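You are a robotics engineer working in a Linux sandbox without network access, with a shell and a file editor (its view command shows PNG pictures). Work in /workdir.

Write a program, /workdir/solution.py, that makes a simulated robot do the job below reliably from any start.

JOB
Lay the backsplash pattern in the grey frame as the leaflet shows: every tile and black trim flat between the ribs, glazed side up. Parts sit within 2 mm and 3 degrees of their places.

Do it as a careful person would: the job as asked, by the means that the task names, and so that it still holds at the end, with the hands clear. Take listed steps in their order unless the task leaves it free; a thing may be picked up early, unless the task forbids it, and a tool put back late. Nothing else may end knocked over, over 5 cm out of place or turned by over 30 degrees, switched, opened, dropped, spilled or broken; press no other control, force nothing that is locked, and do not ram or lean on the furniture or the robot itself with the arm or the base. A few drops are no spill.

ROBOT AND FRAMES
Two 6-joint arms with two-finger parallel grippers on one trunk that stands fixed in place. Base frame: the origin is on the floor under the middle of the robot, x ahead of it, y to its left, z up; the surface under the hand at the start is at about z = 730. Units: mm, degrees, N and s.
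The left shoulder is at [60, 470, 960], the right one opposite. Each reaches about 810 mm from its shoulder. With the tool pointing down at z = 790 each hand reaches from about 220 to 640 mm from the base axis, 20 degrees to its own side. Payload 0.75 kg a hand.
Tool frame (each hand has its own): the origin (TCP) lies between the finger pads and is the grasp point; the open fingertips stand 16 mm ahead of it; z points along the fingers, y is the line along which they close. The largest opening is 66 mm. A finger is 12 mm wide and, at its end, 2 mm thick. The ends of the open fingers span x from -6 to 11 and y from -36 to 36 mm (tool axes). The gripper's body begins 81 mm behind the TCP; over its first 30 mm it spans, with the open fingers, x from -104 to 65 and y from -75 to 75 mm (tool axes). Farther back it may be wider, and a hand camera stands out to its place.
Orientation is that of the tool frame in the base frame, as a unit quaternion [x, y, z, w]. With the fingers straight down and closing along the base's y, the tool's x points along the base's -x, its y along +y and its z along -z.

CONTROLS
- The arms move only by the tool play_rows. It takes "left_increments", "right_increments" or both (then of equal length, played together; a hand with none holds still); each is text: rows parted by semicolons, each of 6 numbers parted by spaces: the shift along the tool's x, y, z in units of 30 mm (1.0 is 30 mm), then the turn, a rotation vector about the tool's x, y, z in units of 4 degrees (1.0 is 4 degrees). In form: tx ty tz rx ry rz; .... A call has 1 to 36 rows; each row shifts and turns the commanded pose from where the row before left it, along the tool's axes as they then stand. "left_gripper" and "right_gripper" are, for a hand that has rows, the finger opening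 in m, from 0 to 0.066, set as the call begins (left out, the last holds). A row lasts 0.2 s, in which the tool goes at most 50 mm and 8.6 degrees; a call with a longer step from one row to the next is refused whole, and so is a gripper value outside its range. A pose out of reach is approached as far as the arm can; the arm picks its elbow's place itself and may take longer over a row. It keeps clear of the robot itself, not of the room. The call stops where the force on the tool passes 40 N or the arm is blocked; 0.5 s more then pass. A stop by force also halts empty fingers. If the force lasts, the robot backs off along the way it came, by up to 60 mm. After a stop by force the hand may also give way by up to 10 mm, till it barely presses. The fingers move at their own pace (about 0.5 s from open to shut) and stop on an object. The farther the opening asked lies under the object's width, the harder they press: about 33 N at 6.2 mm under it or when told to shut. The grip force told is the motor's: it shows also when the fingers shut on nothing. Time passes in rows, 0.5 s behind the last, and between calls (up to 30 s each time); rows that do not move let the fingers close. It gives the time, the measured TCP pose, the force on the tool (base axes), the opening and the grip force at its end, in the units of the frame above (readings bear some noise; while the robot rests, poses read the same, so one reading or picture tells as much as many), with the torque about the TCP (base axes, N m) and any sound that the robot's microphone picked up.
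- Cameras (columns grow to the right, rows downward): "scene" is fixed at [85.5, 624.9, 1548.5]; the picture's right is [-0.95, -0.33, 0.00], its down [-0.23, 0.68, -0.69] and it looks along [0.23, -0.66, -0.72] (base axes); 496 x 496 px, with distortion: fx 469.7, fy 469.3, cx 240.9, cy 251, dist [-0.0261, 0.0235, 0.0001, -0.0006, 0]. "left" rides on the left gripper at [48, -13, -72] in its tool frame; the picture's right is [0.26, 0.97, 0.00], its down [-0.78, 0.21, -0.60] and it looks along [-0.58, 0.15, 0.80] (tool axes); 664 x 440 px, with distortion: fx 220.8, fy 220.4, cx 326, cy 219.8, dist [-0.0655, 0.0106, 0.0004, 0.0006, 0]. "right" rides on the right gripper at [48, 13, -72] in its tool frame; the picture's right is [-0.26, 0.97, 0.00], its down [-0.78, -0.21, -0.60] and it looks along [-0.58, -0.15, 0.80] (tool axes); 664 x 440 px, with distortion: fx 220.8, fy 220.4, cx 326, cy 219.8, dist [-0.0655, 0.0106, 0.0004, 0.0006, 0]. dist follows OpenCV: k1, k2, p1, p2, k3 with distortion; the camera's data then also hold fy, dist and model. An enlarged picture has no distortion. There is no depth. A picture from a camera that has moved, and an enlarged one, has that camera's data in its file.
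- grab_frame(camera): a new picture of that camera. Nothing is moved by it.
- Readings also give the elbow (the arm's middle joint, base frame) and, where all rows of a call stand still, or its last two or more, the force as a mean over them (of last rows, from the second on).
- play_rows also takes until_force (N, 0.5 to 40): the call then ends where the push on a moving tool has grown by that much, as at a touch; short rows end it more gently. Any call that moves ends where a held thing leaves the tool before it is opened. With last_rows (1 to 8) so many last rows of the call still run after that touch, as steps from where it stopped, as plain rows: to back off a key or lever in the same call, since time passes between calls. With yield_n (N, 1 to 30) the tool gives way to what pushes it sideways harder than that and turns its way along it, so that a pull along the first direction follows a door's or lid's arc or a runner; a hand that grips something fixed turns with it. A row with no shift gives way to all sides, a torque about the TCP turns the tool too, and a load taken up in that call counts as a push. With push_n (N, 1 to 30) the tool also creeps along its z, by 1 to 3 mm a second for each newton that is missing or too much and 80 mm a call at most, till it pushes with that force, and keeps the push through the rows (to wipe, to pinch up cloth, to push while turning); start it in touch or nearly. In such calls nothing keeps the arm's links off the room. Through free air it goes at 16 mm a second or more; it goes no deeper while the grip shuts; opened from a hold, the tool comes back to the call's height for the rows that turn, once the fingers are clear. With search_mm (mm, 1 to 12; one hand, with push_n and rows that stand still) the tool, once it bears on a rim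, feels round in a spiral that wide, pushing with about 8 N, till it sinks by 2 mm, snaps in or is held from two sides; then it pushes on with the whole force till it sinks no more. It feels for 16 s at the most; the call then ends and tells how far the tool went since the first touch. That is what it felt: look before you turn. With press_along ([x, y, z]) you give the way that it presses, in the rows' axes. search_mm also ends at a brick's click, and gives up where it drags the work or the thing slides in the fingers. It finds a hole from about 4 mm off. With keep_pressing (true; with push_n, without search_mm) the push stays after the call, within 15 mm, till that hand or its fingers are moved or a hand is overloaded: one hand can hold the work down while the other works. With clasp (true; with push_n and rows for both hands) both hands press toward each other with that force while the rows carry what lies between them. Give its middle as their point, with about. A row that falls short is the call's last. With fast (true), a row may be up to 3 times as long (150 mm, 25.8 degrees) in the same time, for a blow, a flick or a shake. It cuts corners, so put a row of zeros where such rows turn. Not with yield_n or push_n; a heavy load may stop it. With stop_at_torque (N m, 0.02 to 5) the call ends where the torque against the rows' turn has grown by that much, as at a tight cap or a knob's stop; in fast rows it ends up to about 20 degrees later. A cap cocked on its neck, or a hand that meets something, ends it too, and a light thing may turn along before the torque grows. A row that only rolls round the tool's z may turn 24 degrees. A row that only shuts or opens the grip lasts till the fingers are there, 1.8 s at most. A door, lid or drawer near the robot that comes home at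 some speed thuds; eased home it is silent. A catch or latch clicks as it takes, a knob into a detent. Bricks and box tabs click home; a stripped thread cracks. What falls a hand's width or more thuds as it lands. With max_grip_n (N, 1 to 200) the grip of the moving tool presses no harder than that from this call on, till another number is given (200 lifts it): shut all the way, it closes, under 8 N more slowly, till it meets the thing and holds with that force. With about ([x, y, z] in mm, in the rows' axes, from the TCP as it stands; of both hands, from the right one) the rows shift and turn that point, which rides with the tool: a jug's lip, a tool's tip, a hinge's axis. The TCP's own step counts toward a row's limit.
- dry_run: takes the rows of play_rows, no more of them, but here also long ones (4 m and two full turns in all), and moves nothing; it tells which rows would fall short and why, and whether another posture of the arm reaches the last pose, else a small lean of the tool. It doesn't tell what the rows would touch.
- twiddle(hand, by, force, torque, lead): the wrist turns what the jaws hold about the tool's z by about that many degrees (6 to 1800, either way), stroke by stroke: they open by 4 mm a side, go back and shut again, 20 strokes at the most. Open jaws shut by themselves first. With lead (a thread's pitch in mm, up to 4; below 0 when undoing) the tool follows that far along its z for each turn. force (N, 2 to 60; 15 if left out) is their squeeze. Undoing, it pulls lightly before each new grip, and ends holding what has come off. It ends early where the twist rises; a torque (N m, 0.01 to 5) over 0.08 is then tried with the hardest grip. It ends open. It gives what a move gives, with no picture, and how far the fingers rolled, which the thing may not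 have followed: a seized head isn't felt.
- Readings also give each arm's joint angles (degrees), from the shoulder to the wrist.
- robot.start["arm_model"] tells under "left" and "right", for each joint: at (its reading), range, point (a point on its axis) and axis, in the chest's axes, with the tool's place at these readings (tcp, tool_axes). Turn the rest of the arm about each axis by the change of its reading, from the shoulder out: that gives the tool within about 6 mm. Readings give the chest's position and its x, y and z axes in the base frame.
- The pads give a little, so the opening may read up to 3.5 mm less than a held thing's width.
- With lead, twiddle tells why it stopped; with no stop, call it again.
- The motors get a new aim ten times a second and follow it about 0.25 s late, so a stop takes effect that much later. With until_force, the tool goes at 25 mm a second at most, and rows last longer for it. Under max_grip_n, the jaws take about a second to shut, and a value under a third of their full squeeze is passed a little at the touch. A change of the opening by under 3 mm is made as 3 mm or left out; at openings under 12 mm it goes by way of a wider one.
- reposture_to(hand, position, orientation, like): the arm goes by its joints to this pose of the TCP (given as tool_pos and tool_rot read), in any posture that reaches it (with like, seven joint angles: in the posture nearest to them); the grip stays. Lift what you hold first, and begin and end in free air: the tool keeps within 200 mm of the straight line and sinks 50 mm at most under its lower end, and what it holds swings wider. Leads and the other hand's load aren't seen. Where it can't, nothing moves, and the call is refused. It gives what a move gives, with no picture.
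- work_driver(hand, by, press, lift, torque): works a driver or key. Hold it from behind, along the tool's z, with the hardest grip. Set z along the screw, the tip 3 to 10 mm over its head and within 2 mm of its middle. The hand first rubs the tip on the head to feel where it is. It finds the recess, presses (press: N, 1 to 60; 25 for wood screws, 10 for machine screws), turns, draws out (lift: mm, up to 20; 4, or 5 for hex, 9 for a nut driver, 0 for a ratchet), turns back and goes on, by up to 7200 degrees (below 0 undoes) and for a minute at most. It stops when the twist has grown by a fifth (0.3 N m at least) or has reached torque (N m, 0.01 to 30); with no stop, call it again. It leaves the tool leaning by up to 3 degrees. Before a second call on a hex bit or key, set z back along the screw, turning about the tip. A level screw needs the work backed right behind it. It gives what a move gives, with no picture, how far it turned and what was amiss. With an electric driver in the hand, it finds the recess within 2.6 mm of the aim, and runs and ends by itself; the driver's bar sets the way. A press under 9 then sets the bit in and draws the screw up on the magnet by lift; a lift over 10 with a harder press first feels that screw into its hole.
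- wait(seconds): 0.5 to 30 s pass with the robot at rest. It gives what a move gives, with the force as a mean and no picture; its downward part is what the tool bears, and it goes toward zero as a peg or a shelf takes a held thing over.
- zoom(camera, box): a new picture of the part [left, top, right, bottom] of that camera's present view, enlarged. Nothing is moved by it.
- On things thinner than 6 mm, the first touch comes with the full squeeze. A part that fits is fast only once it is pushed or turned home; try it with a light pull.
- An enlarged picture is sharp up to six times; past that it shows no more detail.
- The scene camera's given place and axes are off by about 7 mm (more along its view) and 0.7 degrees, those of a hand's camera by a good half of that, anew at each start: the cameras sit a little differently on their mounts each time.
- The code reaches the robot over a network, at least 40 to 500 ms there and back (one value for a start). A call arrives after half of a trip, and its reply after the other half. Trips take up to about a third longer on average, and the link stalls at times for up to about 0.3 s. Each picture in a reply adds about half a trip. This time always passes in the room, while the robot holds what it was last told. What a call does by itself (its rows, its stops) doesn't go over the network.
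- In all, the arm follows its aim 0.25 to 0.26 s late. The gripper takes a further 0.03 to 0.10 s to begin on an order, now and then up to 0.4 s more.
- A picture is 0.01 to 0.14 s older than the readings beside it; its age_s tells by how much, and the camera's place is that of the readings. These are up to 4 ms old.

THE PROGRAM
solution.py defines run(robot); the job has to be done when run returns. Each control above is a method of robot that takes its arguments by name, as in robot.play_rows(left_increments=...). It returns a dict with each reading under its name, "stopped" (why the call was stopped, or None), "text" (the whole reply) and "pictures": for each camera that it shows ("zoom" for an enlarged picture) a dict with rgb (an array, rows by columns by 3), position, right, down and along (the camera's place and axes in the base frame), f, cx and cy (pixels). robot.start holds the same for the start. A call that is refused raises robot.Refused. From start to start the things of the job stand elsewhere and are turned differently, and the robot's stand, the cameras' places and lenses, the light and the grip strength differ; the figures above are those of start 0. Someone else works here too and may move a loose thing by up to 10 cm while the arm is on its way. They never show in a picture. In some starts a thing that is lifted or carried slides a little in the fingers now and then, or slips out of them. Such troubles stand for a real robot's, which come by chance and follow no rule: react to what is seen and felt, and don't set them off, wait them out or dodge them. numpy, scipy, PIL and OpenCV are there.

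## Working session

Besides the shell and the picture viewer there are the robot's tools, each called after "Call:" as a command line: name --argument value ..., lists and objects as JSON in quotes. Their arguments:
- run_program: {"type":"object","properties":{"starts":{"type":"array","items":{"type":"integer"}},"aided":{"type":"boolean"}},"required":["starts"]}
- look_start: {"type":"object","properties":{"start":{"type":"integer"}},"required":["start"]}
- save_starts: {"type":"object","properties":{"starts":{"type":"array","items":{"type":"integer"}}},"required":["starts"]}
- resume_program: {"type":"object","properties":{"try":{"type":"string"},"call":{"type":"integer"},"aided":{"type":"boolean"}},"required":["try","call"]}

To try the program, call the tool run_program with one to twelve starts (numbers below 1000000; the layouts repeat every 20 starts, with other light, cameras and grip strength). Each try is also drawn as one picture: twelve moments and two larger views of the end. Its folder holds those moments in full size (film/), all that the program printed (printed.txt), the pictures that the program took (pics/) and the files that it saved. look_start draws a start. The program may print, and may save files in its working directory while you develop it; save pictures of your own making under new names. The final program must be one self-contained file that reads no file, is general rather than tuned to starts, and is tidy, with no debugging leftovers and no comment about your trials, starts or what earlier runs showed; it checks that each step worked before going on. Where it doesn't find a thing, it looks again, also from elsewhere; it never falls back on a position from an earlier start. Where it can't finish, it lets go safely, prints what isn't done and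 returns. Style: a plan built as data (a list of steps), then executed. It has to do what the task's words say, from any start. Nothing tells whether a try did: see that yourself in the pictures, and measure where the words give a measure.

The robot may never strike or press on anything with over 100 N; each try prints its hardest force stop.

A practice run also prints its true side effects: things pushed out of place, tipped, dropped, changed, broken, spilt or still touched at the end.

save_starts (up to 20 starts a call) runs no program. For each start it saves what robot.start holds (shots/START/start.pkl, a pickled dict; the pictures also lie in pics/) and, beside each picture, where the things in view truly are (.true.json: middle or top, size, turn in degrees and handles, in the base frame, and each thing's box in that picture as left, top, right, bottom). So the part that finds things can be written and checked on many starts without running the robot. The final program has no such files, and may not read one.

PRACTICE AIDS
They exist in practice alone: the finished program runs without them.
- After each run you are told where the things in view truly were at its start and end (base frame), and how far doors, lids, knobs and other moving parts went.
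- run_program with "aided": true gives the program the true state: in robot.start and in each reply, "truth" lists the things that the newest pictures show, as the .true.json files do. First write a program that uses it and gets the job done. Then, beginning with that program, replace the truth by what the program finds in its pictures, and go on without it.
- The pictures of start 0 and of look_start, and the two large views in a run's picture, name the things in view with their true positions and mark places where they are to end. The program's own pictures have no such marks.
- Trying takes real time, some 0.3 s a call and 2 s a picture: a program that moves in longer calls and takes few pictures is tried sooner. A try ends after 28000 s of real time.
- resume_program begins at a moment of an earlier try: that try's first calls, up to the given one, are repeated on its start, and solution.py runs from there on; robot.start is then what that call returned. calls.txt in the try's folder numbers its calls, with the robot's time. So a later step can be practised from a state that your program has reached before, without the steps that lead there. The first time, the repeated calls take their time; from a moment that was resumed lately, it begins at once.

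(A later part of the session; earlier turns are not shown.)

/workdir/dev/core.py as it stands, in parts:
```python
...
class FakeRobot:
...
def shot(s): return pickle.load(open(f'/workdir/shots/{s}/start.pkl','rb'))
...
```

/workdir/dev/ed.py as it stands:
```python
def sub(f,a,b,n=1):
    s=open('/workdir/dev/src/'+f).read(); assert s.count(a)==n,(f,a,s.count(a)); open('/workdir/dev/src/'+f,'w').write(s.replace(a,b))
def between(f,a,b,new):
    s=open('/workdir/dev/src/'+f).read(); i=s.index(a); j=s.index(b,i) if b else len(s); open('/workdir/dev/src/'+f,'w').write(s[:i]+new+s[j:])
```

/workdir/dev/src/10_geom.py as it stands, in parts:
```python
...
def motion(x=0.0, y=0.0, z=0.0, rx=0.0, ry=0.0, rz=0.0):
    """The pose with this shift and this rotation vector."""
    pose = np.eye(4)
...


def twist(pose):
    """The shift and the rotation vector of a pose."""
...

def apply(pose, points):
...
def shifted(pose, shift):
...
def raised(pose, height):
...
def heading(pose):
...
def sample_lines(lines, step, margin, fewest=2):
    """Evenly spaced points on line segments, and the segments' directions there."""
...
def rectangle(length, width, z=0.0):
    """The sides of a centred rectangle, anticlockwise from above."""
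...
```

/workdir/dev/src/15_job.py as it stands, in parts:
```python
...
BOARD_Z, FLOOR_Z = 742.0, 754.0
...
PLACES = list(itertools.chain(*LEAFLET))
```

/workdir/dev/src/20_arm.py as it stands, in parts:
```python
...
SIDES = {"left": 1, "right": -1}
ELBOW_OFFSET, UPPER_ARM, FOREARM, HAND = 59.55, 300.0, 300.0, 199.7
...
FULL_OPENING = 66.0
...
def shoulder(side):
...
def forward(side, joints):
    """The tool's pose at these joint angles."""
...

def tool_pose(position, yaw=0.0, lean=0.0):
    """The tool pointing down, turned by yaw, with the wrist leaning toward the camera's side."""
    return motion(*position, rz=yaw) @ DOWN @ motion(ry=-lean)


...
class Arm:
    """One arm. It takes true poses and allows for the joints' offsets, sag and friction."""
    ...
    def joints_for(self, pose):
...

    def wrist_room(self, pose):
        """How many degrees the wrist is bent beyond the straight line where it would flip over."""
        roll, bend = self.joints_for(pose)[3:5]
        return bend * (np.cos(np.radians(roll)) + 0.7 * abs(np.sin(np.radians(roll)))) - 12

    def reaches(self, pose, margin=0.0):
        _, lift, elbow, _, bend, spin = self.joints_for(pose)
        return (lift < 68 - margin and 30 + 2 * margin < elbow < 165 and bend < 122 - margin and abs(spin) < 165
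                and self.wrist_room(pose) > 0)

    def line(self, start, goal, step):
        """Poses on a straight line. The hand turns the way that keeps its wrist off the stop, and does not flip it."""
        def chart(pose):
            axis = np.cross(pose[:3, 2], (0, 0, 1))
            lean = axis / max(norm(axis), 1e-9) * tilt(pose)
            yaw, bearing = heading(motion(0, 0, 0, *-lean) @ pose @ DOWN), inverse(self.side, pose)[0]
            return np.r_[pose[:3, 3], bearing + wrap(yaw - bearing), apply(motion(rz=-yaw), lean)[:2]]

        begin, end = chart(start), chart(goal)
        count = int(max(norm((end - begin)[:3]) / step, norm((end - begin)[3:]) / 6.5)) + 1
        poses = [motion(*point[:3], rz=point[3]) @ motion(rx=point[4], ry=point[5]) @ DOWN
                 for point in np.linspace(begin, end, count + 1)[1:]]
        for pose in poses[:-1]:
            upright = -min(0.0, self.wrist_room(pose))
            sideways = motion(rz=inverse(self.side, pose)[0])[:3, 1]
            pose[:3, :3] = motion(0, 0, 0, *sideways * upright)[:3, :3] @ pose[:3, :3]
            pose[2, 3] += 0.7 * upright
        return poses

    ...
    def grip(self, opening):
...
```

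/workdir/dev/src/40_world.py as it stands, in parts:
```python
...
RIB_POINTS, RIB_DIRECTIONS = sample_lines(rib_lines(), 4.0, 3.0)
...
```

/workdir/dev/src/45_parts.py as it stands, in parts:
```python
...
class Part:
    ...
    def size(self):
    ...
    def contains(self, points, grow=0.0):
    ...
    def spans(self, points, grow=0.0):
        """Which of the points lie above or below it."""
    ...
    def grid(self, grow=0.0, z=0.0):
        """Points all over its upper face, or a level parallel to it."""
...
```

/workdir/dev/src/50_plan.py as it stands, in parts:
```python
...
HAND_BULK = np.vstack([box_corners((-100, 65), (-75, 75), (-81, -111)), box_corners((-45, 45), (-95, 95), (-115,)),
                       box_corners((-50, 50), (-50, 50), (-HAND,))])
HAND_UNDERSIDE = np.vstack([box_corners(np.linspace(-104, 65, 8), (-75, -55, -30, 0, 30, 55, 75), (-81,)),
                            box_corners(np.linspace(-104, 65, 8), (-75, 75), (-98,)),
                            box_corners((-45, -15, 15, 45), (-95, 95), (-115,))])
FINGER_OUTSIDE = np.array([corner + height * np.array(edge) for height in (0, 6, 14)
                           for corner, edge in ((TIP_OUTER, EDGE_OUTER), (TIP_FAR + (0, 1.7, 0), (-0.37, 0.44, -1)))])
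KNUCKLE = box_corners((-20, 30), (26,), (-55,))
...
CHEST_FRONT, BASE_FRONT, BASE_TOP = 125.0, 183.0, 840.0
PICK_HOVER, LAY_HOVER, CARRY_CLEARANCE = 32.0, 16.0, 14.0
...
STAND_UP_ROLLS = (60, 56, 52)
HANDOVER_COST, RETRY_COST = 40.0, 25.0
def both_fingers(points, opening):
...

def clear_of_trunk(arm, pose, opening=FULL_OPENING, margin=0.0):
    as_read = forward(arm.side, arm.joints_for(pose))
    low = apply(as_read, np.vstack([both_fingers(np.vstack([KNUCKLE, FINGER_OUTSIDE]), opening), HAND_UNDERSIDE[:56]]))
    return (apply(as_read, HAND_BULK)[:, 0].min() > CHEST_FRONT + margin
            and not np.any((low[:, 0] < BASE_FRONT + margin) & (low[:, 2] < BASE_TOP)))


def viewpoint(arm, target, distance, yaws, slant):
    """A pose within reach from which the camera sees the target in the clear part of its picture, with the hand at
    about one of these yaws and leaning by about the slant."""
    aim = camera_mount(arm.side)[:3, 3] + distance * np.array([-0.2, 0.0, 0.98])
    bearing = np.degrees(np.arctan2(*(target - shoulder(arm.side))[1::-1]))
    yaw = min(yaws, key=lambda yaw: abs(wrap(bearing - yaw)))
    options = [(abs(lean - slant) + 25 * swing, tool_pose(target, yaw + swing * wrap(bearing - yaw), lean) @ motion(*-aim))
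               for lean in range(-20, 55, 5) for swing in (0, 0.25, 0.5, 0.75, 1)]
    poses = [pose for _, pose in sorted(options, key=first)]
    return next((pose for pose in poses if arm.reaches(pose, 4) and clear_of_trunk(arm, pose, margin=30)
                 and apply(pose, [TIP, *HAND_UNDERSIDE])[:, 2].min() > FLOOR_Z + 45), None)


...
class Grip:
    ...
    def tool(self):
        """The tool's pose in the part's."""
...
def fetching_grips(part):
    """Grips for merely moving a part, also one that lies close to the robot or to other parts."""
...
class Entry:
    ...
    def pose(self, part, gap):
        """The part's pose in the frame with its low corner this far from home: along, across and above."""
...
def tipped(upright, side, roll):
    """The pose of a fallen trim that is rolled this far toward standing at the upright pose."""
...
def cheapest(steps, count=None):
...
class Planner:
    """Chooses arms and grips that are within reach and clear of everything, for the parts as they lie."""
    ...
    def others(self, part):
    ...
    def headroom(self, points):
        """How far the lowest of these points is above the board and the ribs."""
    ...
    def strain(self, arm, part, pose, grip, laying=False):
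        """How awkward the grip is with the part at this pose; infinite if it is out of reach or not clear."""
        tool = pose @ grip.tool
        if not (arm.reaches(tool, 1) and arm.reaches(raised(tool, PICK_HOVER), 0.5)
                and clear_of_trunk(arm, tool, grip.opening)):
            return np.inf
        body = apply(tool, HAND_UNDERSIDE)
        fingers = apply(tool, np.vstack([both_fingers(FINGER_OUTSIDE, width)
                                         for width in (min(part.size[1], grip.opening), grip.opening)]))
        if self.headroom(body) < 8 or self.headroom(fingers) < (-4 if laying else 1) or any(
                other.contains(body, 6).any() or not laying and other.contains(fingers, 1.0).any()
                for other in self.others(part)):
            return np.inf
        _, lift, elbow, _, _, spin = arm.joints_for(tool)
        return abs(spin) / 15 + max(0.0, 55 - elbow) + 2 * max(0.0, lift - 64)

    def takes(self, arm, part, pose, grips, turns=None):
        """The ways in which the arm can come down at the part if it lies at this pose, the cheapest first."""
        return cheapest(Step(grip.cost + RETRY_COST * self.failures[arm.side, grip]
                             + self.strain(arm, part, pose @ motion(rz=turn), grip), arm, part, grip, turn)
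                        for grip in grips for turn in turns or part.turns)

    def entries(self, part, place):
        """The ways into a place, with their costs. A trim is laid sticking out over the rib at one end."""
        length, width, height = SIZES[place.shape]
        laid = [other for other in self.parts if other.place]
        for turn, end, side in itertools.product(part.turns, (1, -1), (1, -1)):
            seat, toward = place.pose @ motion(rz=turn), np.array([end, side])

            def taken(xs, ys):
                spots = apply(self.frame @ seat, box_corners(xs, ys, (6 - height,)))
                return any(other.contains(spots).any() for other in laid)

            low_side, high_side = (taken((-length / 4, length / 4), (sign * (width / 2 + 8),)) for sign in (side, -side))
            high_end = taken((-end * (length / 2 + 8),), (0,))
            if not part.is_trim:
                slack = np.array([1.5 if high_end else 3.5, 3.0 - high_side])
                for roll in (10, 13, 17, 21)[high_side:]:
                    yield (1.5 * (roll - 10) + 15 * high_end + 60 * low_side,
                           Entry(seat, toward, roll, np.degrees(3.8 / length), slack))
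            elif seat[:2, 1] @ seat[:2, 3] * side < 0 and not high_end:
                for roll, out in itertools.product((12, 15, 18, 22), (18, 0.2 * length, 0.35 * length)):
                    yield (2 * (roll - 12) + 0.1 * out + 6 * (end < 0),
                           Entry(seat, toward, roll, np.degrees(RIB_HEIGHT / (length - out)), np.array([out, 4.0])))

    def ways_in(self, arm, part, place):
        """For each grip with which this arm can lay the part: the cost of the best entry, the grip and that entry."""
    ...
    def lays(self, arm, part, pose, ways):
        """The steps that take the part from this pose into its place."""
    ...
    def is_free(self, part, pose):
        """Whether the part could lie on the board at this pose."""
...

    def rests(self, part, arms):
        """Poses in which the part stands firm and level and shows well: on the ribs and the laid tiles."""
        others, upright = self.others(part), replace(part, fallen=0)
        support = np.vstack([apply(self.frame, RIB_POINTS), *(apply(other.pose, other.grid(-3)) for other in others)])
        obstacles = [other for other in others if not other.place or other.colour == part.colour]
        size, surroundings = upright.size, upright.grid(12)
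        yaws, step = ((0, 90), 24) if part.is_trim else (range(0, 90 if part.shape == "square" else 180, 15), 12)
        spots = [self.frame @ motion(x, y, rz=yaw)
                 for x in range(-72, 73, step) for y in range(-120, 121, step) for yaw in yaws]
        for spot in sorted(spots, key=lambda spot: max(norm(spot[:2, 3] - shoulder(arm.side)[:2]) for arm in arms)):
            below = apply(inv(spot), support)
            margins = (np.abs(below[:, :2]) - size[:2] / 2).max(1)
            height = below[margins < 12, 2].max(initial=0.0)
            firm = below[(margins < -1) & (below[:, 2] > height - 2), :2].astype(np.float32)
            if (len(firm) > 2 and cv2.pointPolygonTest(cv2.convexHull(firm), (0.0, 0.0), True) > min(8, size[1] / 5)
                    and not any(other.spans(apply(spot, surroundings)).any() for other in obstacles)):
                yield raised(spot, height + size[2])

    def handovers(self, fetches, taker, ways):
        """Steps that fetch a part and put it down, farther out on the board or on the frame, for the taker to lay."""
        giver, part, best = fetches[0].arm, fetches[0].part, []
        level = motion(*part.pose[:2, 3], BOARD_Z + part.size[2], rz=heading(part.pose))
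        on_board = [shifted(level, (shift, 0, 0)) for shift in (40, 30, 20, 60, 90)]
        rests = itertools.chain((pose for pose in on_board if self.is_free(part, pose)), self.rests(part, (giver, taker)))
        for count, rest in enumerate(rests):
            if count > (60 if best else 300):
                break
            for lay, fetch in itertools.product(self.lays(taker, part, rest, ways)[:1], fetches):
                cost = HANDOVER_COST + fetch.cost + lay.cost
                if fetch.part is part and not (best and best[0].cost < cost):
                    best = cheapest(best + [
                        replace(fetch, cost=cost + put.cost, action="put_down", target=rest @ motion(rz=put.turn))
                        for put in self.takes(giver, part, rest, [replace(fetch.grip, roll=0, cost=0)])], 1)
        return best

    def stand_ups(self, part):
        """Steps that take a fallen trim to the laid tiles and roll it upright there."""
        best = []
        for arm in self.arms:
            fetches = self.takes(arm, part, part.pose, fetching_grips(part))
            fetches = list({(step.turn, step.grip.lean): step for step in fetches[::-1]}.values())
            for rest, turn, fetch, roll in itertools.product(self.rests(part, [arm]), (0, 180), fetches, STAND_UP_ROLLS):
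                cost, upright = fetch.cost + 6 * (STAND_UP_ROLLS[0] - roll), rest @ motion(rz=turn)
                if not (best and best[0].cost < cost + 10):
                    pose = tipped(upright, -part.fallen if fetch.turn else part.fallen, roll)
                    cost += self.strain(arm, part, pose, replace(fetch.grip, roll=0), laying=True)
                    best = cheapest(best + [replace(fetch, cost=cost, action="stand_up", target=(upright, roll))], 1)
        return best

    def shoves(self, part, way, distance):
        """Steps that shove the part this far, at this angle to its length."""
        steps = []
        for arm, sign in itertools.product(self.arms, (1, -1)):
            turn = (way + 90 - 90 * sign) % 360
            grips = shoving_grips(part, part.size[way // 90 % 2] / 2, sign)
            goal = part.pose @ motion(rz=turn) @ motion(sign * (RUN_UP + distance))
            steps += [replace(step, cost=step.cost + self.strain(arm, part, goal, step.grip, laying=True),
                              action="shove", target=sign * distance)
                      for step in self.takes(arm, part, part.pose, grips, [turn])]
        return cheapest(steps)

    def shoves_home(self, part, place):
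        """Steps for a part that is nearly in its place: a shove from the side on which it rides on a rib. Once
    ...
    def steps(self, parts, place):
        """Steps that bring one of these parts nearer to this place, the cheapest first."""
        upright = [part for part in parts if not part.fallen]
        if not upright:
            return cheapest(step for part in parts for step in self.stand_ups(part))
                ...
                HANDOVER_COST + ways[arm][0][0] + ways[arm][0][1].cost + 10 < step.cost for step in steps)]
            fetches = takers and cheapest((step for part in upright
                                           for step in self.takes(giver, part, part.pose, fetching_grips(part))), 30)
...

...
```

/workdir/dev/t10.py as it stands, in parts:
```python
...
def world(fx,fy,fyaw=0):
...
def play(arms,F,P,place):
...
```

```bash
s=s.replace("def parts_of(nt): return [Part(a,b,p.copy(),PL.get(n),s if s is not None or not n else PL[n].pose) for a,b,p,n,s in nt['parts']]","def parts_of(nt): return [Part(a,b,p.copy(),*r,place=PL.get(n),seat=s) for a,b,p,n,s,*r in nt['parts']]")
open('/workdir/dev/core.py','w').write(s)
s=open('/workdir/dev/dbg.py').read()
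s=s.replace("p.place and p.place.name,p.seat)","p.place and p.place.name,p.seat,p.fallen,p.stray)").replace("[Part(a,b,p,pl.get(n),s if s is not None or not n else pl[n].pose) for a,b,p,n,s in d['parts']];c.board_end=c.frame[0,3]+150","[Part(a,b,p,*r,place=pl.get(n),seat=s) for a,b,p,n,s,*r in d['parts']];c.board=c.frame[:2,3]")
open('/workdir/dev/dbg.py','w').write(s)
E
(python3 t10.py "[(555,90),(555,40),(505,-10)]" > /tmp/a.txt 2>&1 & python3 t10.py "[(405,-60),(412,82,5),(455,90)]" > /tmp/b.txt 2>&1; wait); cat /tmp/a.txt /tmp/b.txt
```

```text
== 555 90
hhhhhhhfar trim    0.7s  | lay l 0/0/-30/6.5 c61 e83 roll 22 out 112 q [58. 50. 58.] | shove l -20/-12/172/12.0 c34 e57 by -115
left trim   3.1s  | shove r 20/0/-106/12.0 c11 e89 by 17 | put_down r 35/0/-25/11.0 c129 e78 at [-72. -24.  34.  90.] | lay l 0/0/-30/6.5 c28 e52 roll 12 out 18 q [ 48.  68. -35.] | shove l 20/0/-106/12.0 c10 e113 by 22
right trim  0.6s  | lay r 16/0/-30/6.5 c54 e78 roll 12 out 66 q [57. 49. 56.] | shove r 20/0/-106/12.0 c11 e85 by 69
near trim   0.7s  | lay l 0/0/0/6.5 c24 e86 roll 12 out 18 q [57. 50. 51.] | shove l -20/0/172/12.0 c15 e107 by -22
total 99
== 555 40
hhhhhfar trim    0.5s  | lay l 8/0/-30/6.5 c75 e79 roll 22 out 112 q [61. 45. 62.] | shove l -20/-24/172/12.0 c38 e72 by -115
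left trim   2.9s  | shove r 20/0/-106/12.0 c11 e99 by 17 | put_down r 27/0/-25/11.0 c130 e83 at [-72.   0.  34.  90.] | lay l 8/0/-30/6.5 c35 e54 roll 12 out 18 q [ 48.  67. -42.] | shove l 20/0/-106/12.0 c10 e105 by 22
right trim  0.4s  | lay r 0/0/-30/6.5 c39 e69 roll 12 out 66 q [58. 47. 46.] | shove r 20/0/-106/12.0 c11 e97 by 69
near trim   0.4s  | lay l 0/0/0/6.5 c29 e72 roll 12 out 112 q [50. 63. 55.] | shove l 20/0/-172/12.0 c15 e109 by 115
total 71
== 505 -10
hhhfar trim    0.6s  | lay r 8/0/-30/6.5 c58 e81 roll 15 out 112 q [ 58.  48. -59.] | shove r 20/-12/-172/12.0 c26 e73 by 115
left trim   1.8s  | put_down r 8/0/-25/11.0 c97 e98 at [-72.  24.  34.  90.] | lay l 0/0/-30/6.5 c29 e51 roll 12 out 18 q [ 52.  60. -45.] | shove l 20/0/-106/12.0 c12 e105 by 22
right trim  0.4s  | lay r 0/0/0/6.5 c18 e76 roll 12 out 18 q [54. 55. 41.] | shove r 20/0/-106/12.0 c12 e109 by 22
near trim   0.4s  | lay r 0/0/0/6.5 c23 e72 roll 12 out 64 q [ 54.  57. -46.] | shove r 20/0/-172/12.0 c14 e115 by 68
total 35
== 405 -60
at row 2, column 6 41.1s  | shove l 0/0/34/7.0 c23 e131 by -17 | shove l 0/0/-58/7.0 c25 e148 by 17 | shove l 0/0/-58/7.0 c24 e146 by 17 NONE
far trim    0.5s  | lay r 0/0/0/6.5 c21 e94 roll 12 out 18 q [ 56.  52. -42.] | shove r 20/0/-172/12.0 c14 e88 by 22
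left trim   0.6s  | lay r 0/0/-30/6.5 c42 e115 roll 15 out 66 q [56. 51. 59.] | shove l 10/0/-106/12.0 c17 e107 by 69
right trim  0.4s  | lay r 0/0/0/6.5 c19 e114 roll 12 out 18 q [34. 94. 47.] | shove r 20/0/-106/12.0 c14 e132 by 22
near trim   1.7s  | put_down r 0/15/0/6.5 c131 e93 at [-181.    0.   10.   90.] | lay r 0/0/0/6.5 c17 e97 roll 12 out 18 q [ 40.  83. -41.] | shove r -20/0/172/12.0 c15 e136 by -22
total 51
== 412 82
hhhhfar trim    0.7s  | lay l 0/0/0/6.5 c17 e99 roll 12 out 18 q [53. 59. 38.] | shove l 20/0/-172/12.0 c14 e95 by 22
left trim   4.0s  | put_down r 0/0/0/11.0 c66 e92 at [-72. -72.  34.  90.] | lay l 0/0/0/6.5 c17 e60 roll 12 out 18 q [ 32.  99. -50.] | shove l 20/0/-106/12.0 c15 e133 by 22
right trim  0.7s  | lay r 0/0/0/6.5 c22 e83 roll 12 out 38 q [53. 58. 50.] | shove r 20/0/-106/12.0 c13 e105 by 41
near trim   1.4s  | put_down l 0/-10/0/6.5 c120 e100 at [-180.   16.   10.  -95.] | lay l 0/0/0/6.5 c17 e102 roll 12 out 18 q [39. 86. 38.] | shove l 20/0/-172/12.0 c15 e139 by 22
total 41
== 455 90
hhhhhhfar trim    0.7s  | lay l 0/0/0/6.5 c23 e95 roll 12 out 64 q [54. 57. 51.] | shove l 20/0/-172/12.0 c15 e78 by 68
left trim   3.8s  | put_down r 8/0/0/11.0 c75 e88 at [-72. -72.  34.  90.] | lay l 0/0/0/6.5 c17 e56 roll 12 out 18 q [ 38.  88. -40.] | shove l 20/0/-106/12.0 c13 e130 by 22
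right trim  0.5s  | lay r 0/0/0/6.5 c27 e70 roll 12 out 66 q [56. 52. 54.] | shove r 20/0/-106/12.0 c13 e99 by 69
near trim   0.4s  | lay l 0/0/0/6.5 c18 e101 roll 12 out 18 q [42. 80. 46.] | shove l -20/0/172/12.0 c14 e129 by -22
total 36
```

```bash
cd /workdir/dev; python3 - <<'E'
from ed import *
between('20_arm.py','    def wrist_room(','    def line(','''    def reaches(self, pose, margin=0.0):
        return within_limits(self.joints_for(pose), margin)

''')
sub('20_arm.py','upright = -min(0.0, self.wrist_room(pose))','upright = -min(0.0, wrist_room(self.joints_for(pose)))')
sub('20_arm.py','''def tool_pose(''','''def wrist_room(joints):
    """How many degrees the wrist is bent beyond the straight line where it would flip over."""
    roll, bend = np.radians(joints[3]), joints[4]
    return bend * (np.cos(roll) + 0.7 * abs(np.sin(roll))) - 12


def within_limits(joints, margin):
    _, lift, elbow, _, bend, spin = joints
    return (lift < 68 - margin and 30 + 2 * margin < elbow < 165 and bend < 122 - margin and abs(spin) < 165
            and wrist_room(joints) > 0)


def tool_pose(''')
between('50_plan.py','def clear_of_trunk(','def viewpoint(','''def clear_of_trunk(arm, pose, opening=FULL_OPENING, margin=0.0):
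    if min(pose[0, 3], pose[0, 3] - HAND * pose[0, 2]) > BASE_FRONT + 160 + margin:
        return True
    as_read = forward(arm.side, arm.joints_for(pose))
    low = apply(as_read, np.vstack([both_fingers(np.vstack([KNUCKLE, FINGER_OUTSIDE]), opening), HAND_UNDERSIDE]))
    return (apply(as_read, HAND_BULK)[:, 0].min() > CHEST_FRONT + margin
            and not np.any((low[:, 0] < BASE_FRONT + margin) & (low[:, 2] < BASE_TOP)))


''')
between('50_plan.py','        tool = pose @ grip.tool\n','    def takes(','''        tool = pose @ grip.tool
        joints = arm.joints_for(tool)
        if not (within_limits(joints, 1) and arm.reaches(raised(tool, PICK_HOVER), 0.5)
                and clear_of_trunk(arm, tool, grip.opening)):
            return np.inf
        body = apply(tool, HAND_UNDERSIDE)
        fingers = apply(tool, np.vstack([both_fingers(FINGER_OUTSIDE, width)
                                         for width in (min(part.size[1], grip.opening), grip.opening)]))
        if self.headroom(body) < 8 or self.headroom(fingers) < (-4 if laying else 1):
            return np.inf
        lowest = body[:, 2].min()
        for other in self.others(part):
            if (lowest < other.pose[2, 3] + 25 and other.contains(body, 6).any() or not laying
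                    and norm(other.pose[:2, 3] - tool[:2, 3]) < other.size[0] / 2 + 70 and other.contains(fingers, 1).any()):
                return np.inf
        _, lift, elbow, _, _, spin = joints
        return abs(spin) / 15 + max(0.0, 55 - elbow) + 2 * max(0.0, lift - 64)

''')
sub('50_plan.py','''    def entries(self, part, place):''','''    def fetches(self, arm, part):
        """The ways to take the part as it lies, each with the best depth and opening."""
        steps = self.takes(arm, part, part.pose, fetching_grips(part))
        return cheapest({(step.grip.lean, step.grip.roll, step.grip.offset, part.fallen and step.turn): step
                         for step in steps[::-1]}.values())

    def entries(self, part, place):''')
sub('50_plan.py','''            fetches = self.takes(arm, part, part.pose, fetching_grips(part))
            fetches = list({(step.turn, step.grip.lean): step for step in fetches[::-1]}.values())
''','''            fetches = self.fetches(arm, part)[:12]
''')
sub('50_plan.py','if fetch.part is part and not (best and best[0].cost < cost):','if not (best and best[0].cost < cost + 5):')
between('50_plan.py','            fetches = takers and cheapest','        return cheapest(steps)\n\n    def next_step','''            nearest = sorted(upright, key=lambda part: abs(norm(part.pose[:3, 3] - shoulder(giver.side)) - 450))
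            fetches = takers and next(filter(None, (self.fetches(giver, part) for part in nearest)), None)
            for taker in takers if fetches else ():
                steps += self.handovers(fetches, taker, ways[taker][:3])
''')
E
cat > q40.py <<'E'
from t10 import *
arms={h:Arm(FakeRobot(shot(0)),h) for h in SIDES}
F,P=world(405,-60)
for place in PLACES:
    if 'row 2, column 6' in place.name: break
    play(arms,F,P,place)
pl=Planner(arms,F,P,Counter());p=[p for p in P if not p.place and p.kind==place.kind][0];print(p.pose[:3,3])
for a in arms.values(): print(a.side,len(pl.ways_in(a,p,place)),len(pl.fetches(a,p)))
print([twist(inv(F)@r)[[0,1,2,5]].round() for r in pl.rests(p,arms.values())][:20])
E
python3 q40.py
```

```text
[237. 262. 754.]
left 0 24
right 8 0
[array([ 72.,  72.,  24., 120.]), array([ 72.,  72.,  24., 135.]), array([ 72.,  72.,  24., 150.]), array([60., 84., 24.,  0.]), array([ 60.,  84.,  24., 150.]), array([ 60.,  84.,  24., 165.]), array([ 36., 108.,  24.,  90.]), array([72., 84., 24.,  0.]), array([ 72.,  84.,  24., 105.]), array([ 72.,  84.,  24., 120.]), array([ 72.,  84.,  24., 135.]), array([ 72.,  84.,  24., 150.]), array([ 72.,  84.,  24., 165.]), array([60., 96., 24.,  0.]), array([ 60.,  96.,  24., 120.]), array([ 60.,  96.,  24., 165.]), array([ 48., 108.,  24.,  75.]), array([ 48., 108.,  24.,  90.]), array([ 36., 120.,  24.,  90.]), array([72., 96., 24.,  0.])]
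```

```bash
cd /workdir/dev; python3 - <<'E'
from ed import *
between('50_plan.py','    def rests(self','    def shoves(self','''    def rests(self, part, arms):
        """Poses in which the part stands firm and level on the ribs and the laid tiles. Each comes with a cost, for
        how much of its outline would not show against tiles of its own colour."""
        others, upright = self.others(part), replace(part, fallen=0)
        support = np.vstack([apply(self.frame, RIB_POINTS), *(apply(other.pose, other.grid(-3)) for other in others)])
        obstacles = [other for other in others if other.is_trim or not other.place]
        size, surroundings = upright.size, upright.grid(12)
        rim = sample_lines(rectangle(*size[:2] + 12), 8.0, 0.0)[0]
        yaws, step = ((0, 90), 24) if part.is_trim else (range(0, 90 if part.shape == "square" else 180, 15), 12)
        spots = [self.frame @ motion(x, y, rz=yaw)
                 for x in range(-72, 73, step) for y in range(-120, 121, step) for yaw in yaws]
        for spot in sorted(spots, key=lambda spot: max(norm(spot[:2, 3] - shoulder(arm.side)[:2]) for arm in arms)):
            below = apply(inv(spot), support)
            margins = (np.abs(below[:, :2]) - size[:2] / 2).max(1)
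            height = below[margins < 12, 2].max(initial=0.0)
            firm = below[(margins < -1) & (below[:, 2] > height - 2), :2].astype(np.float32)
            if len(firm) < 3 or cv2.pointPolygonTest(cv2.convexHull(firm), (0.0, 0.0), True) < min(8, size[1] / 5):
                continue
            blended = sum(other.spans(apply(spot, rim)).mean() for other in others if other.colour == part.colour)
            if blended < 0.4 and not any(other.spans(apply(spot, surroundings)).any() for other in obstacles):
                yield 80 * blended, raised(spot, height + size[2])

    def handovers(self, fetches, taker, ways):
        """Steps that fetch a part and put it down, farther out on the board or on the frame, for the taker to lay."""
        giver, part, best = fetches[0].arm, fetches[0].part, []
        level = motion(*part.pose[:2, 3], BOARD_Z + part.size[2], rz=heading(part.pose))
        on_board = [shifted(level, (shift, 0, 0)) for shift in (40, 30, 20, 60, 90)]
        rests = itertools.chain(((0, pose) for pose in on_board if self.is_free(part, pose)),
                                self.rests(part, (giver, taker)))
        for count, (rest_cost, rest) in enumerate(rests):
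            if count > (60 if best else 300):
                break
            for lay, fetch in itertools.product(self.lays(taker, part, rest, ways)[:1], fetches):
                cost = HANDOVER_COST + rest_cost + fetch.cost + lay.cost
                if not (best and best[0].cost < cost + 5):
                    best = cheapest(best + [
                        replace(fetch, cost=cost + put.cost, action="put_down", target=rest @ motion(rz=put.turn))
                        for put in self.takes(giver, part, rest, [replace(fetch.grip, roll=0, cost=0)])], 1)
        return best

    def stand_ups(self, part):
        """Steps that take a fallen trim to the laid tiles and roll it upright there."""
        best = []
        for arm in self.arms:
            fetches, rests = self.fetches(arm, part)[:12], self.rests(part, [arm])
            for (_, rest), turn, fetch, roll in itertools.product(rests, (0, 180), fetches, STAND_UP_ROLLS):
                cost, upright = fetch.cost + 6 * (STAND_UP_ROLLS[0] - roll), rest @ motion(rz=turn)
                if not (best and best[0].cost < cost + 10):
                    pose = tipped(upright, -part.fallen if fetch.turn else part.fallen, roll)
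                    cost += self.strain(arm, part, pose, replace(fetch.grip, roll=0), laying=True)
                    best = cheapest(best + [replace(fetch, cost=cost, action="stand_up", target=(upright, roll))], 1)
        return best

''')
E
cat > q41.py <<'E'
from t10 import *
arms={h:Arm(FakeRobot(shot(0)),h) for h in SIDES}
rng=np.random.default_rng(int(sys.argv[1]))
for fx,fy in ((405,-60),(555,90),(505,40),(405,40)):
  for k in range(4):
    F,P=world(fx,fy)
    for place in PLACES[:16+k]:
        p=[p for p in P if not p.place and p.kind==place.kind][0];p.pose=F@place.pose;p.place=place;p.seat=place.pose
    place=PLACES[16+k];p=[p for p in P if not p.place and p.kind==place.kind][0]
    p.fallen=rng.choice([1,-1]);p.stray=True
    p.pose=F@motion(rng.uniform(-60,20),rng.uniform(-60,60),26,rz=place.yaw+rng.uniform(-20,20)) if k!=2 else F@motion(-10,-230,2,rz=10)
    t=time.time();o=play(arms,F,P,place);print(fx,fy,place.name,round(time.time()-t),o[:150])
E
(python3 t10.py "[(555,90),(405,-60)]" > /tmp/a.txt 2>&1 & python3 q41.py 1 > /tmp/b.txt 2>&1; wait); cat /tmp/a.txt /tmp/b.txt
```

```text
== 555 90
hhhhhhhfar trim    0.3s  | lay l 0/0/-30/6.5 c61 e83 roll 22 out 112 q [58. 50. 58.] | shove l -20/-12/172/12.0 c34 e57 by -115
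left trim   1.0s  | put_down r 35/0/-25/11.0 c129 e92 at [-72. -24.  34.  90.] | lay l 0/0/-30/6.5 c28 e52 roll 12 out 18 q [ 48.  68. -35.] | shove l 20/0/-106/12.0 c10 e113 by 22
right trim  0.2s  | lay r 27/0/0/6.5 c54 e70 roll 12 out 66 q [56. 54. 61.] | shove r 20/0/-106/12.0 c11 e85 by 69
near trim   0.2s  | lay l 0/0/0/6.5 c24 e86 roll 12 out 18 q [57. 50. 51.] | shove l -20/0/172/12.0 c15 e107 by -22
total 12
== 405 -60
hhfar trim    0.2s  | lay r 0/0/0/6.5 c21 e94 roll 12 out 18 q [ 56.  52. -42.] | shove r 20/0/-172/12.0 c14 e88 by 22
left trim   0.2s  | lay r 0/0/-30/6.5 c42 e115 roll 15 out 66 q [56. 51. 59.] | shove l 10/0/-106/12.0 c17 e107 by 69
right trim  0.2s  | lay r 0/0/0/6.5 c19 e114 roll 12 out 18 q [34. 94. 47.] | shove r 20/0/-106/12.0 c14 e132 by 22
near trim   0.6s  | put_down r 0/15/0/6.5 c131 e93 at [-161.    0.   10.   90.] | lay r 0/0/0/6.5 c17 e95 roll 12 out 18 q [ 40.  83. -41.] | shove r -20/0/172/12.0 c15 e136 by -22
total 4
405 -60 far trim 1  | stand_up r 0/0/0/6.0 c19 e74 at [   0. -120.   34.    0.] r60 | lay r 0/0/0/6.5 c21 e94 roll 12 out 18 q [ 56.  52. -42.] | shove r 20/0/-172/12.0 
405 -60 left trim 1  | stand_up r 0/0/0/6.0 c21 e77 at [ -72. -120.   34.  180.] r60 | lay r 0/0/-30/6.5 c42 e113 roll 15 out 66 q [56. 51. 59.] | shove l 10/0/-106/12.0 
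405 -60 right trim 0  | stand_up r 0/0/0/6.0 c17 e113 at [ -72. -120.   34.    0.] r60 | lay r 0/0/0/6.5 c19 e108 roll 12 out 18 q [34. 94. 47.] | shove r 20/0/-106/12.0 c
405 -60 near trim 2  | shove r -20/0/172/8.0 c16 e111 by -17 | shove l 20/0/-172/8.0 c12 e99 by 17 | shove l 20/0/-172/8.0 c12 e95 by 17 | shove l 20/0/-172/8.0 c11 e91 b
555 90 far trim 1  | stand_up l 0/0/25/6.0 c28 e54 at [  0. 120.  34.   0.] r60 | lay l 0/0/-30/6.5 c60 e67 roll 22 out 112 q [58. 50. 58.] | shove l -20/-12/172/12.0 c
555 90 left trim 1  | stand_up l 16/0/-25/6.0 c47 e50 at [-72. 120.  34.   0.] r60 | lay l 0/0/0/6.5 c17 e80 roll 12 out 18 q [ 54.  57. -32.] | shove l 20/0/-106/12.0 c
555 90 right trim 1  | stand_up r 0/0/25/6.0 c29 e55 at [ -72. -120.   34.    0.] r60 | lay r 27/0/0/6.5 c54 e61 roll 12 out 66 q [56. 54. 61.] | shove r 20/0/-106/12.0 c
555 90 near trim 1  | shove r 10/0/-172/8.0 c45 e48 by 17 | shove r 30/0/-172/8.0 c19 e68 by 17 | shove r 30/0/-172/8.0 c19 e63 by 17 | shove r 30/0/-172/8.0 c26 e57 by 
505 40 far trim 1  | stand_up l 8/0/-25/6.0 c38 e57 at [-24. 120.  34.  90.] r60 | lay l 0/0/-30/6.5 c50 e77 roll 15 out 112 q [58. 48. 55.] | shove l -30/0/172/12.0 c2
505 40 left trim 1  | stand_up l 16/0/-25/6.0 c46 e56 at [-72. 120.  34. 180.] r60 | lay l 0/0/0/6.5 c18 e84 roll 12 out 18 q [ 50.  64. -39.] | shove l 20/0/-106/12.0 c
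505 40 right trim 1  | stand_up r 0/0/0/6.0 c16 e73 at [ -72. -120.   34.    0.] r60 | lay r 0/0/0/6.5 c24 e64 roll 12 out 66 q [54. 55. 47.] | shove r 20/0/-106/12.0 c12
505 40 near trim 1  | shove r 20/0/-172/8.0 c17 e80 by 17 | shove r 20/0/-172/8.0 c17 e78 by 17 | shove r 20/0/-172/8.0 c16 e76 by 17 | shove r 20/0/-172/8.0 c16 e73 by 
405 40 far trim 1  | stand_up l 0/0/0/6.0 c23 e77 at [-24. 120.  34.  90.] r60 | lay l 0/0/0/6.5 c23 e95 roll 12 out 64 q [52. 60. 43.] | shove l 20/0/-172/12.0 c14 e90
405 40 left trim 1  | stand_up l 0/0/0/6.0 c18 e62 at [-72. 120.  34.   0.] r60 | lay l 0/0/0/6.5 c19 e104 roll 12 out 18 q [ 36.  90. -48.] | shove l 20/0/-106/12.0 c14
405 40 right trim 1  | stand_up r 0/0/0/6.0 c17 e98 at [ -72. -120.   34.    0.] r60 | lay r 0/0/0/6.5 c20 e87 roll 12 out 18 q [46. 71. 53.] | shove r 20/0/-106/12.0 c14
405 40 near trim 2  | shove r 30/0/-172/8.0 c22 e110 by 17 | shove l 0/0/23/8.0 c21 e57 by -17 | shove l 10/0/-172/8.0 c20 e111 by 17 | shove l 10/0/-172/8.0 c20 e109 by
```

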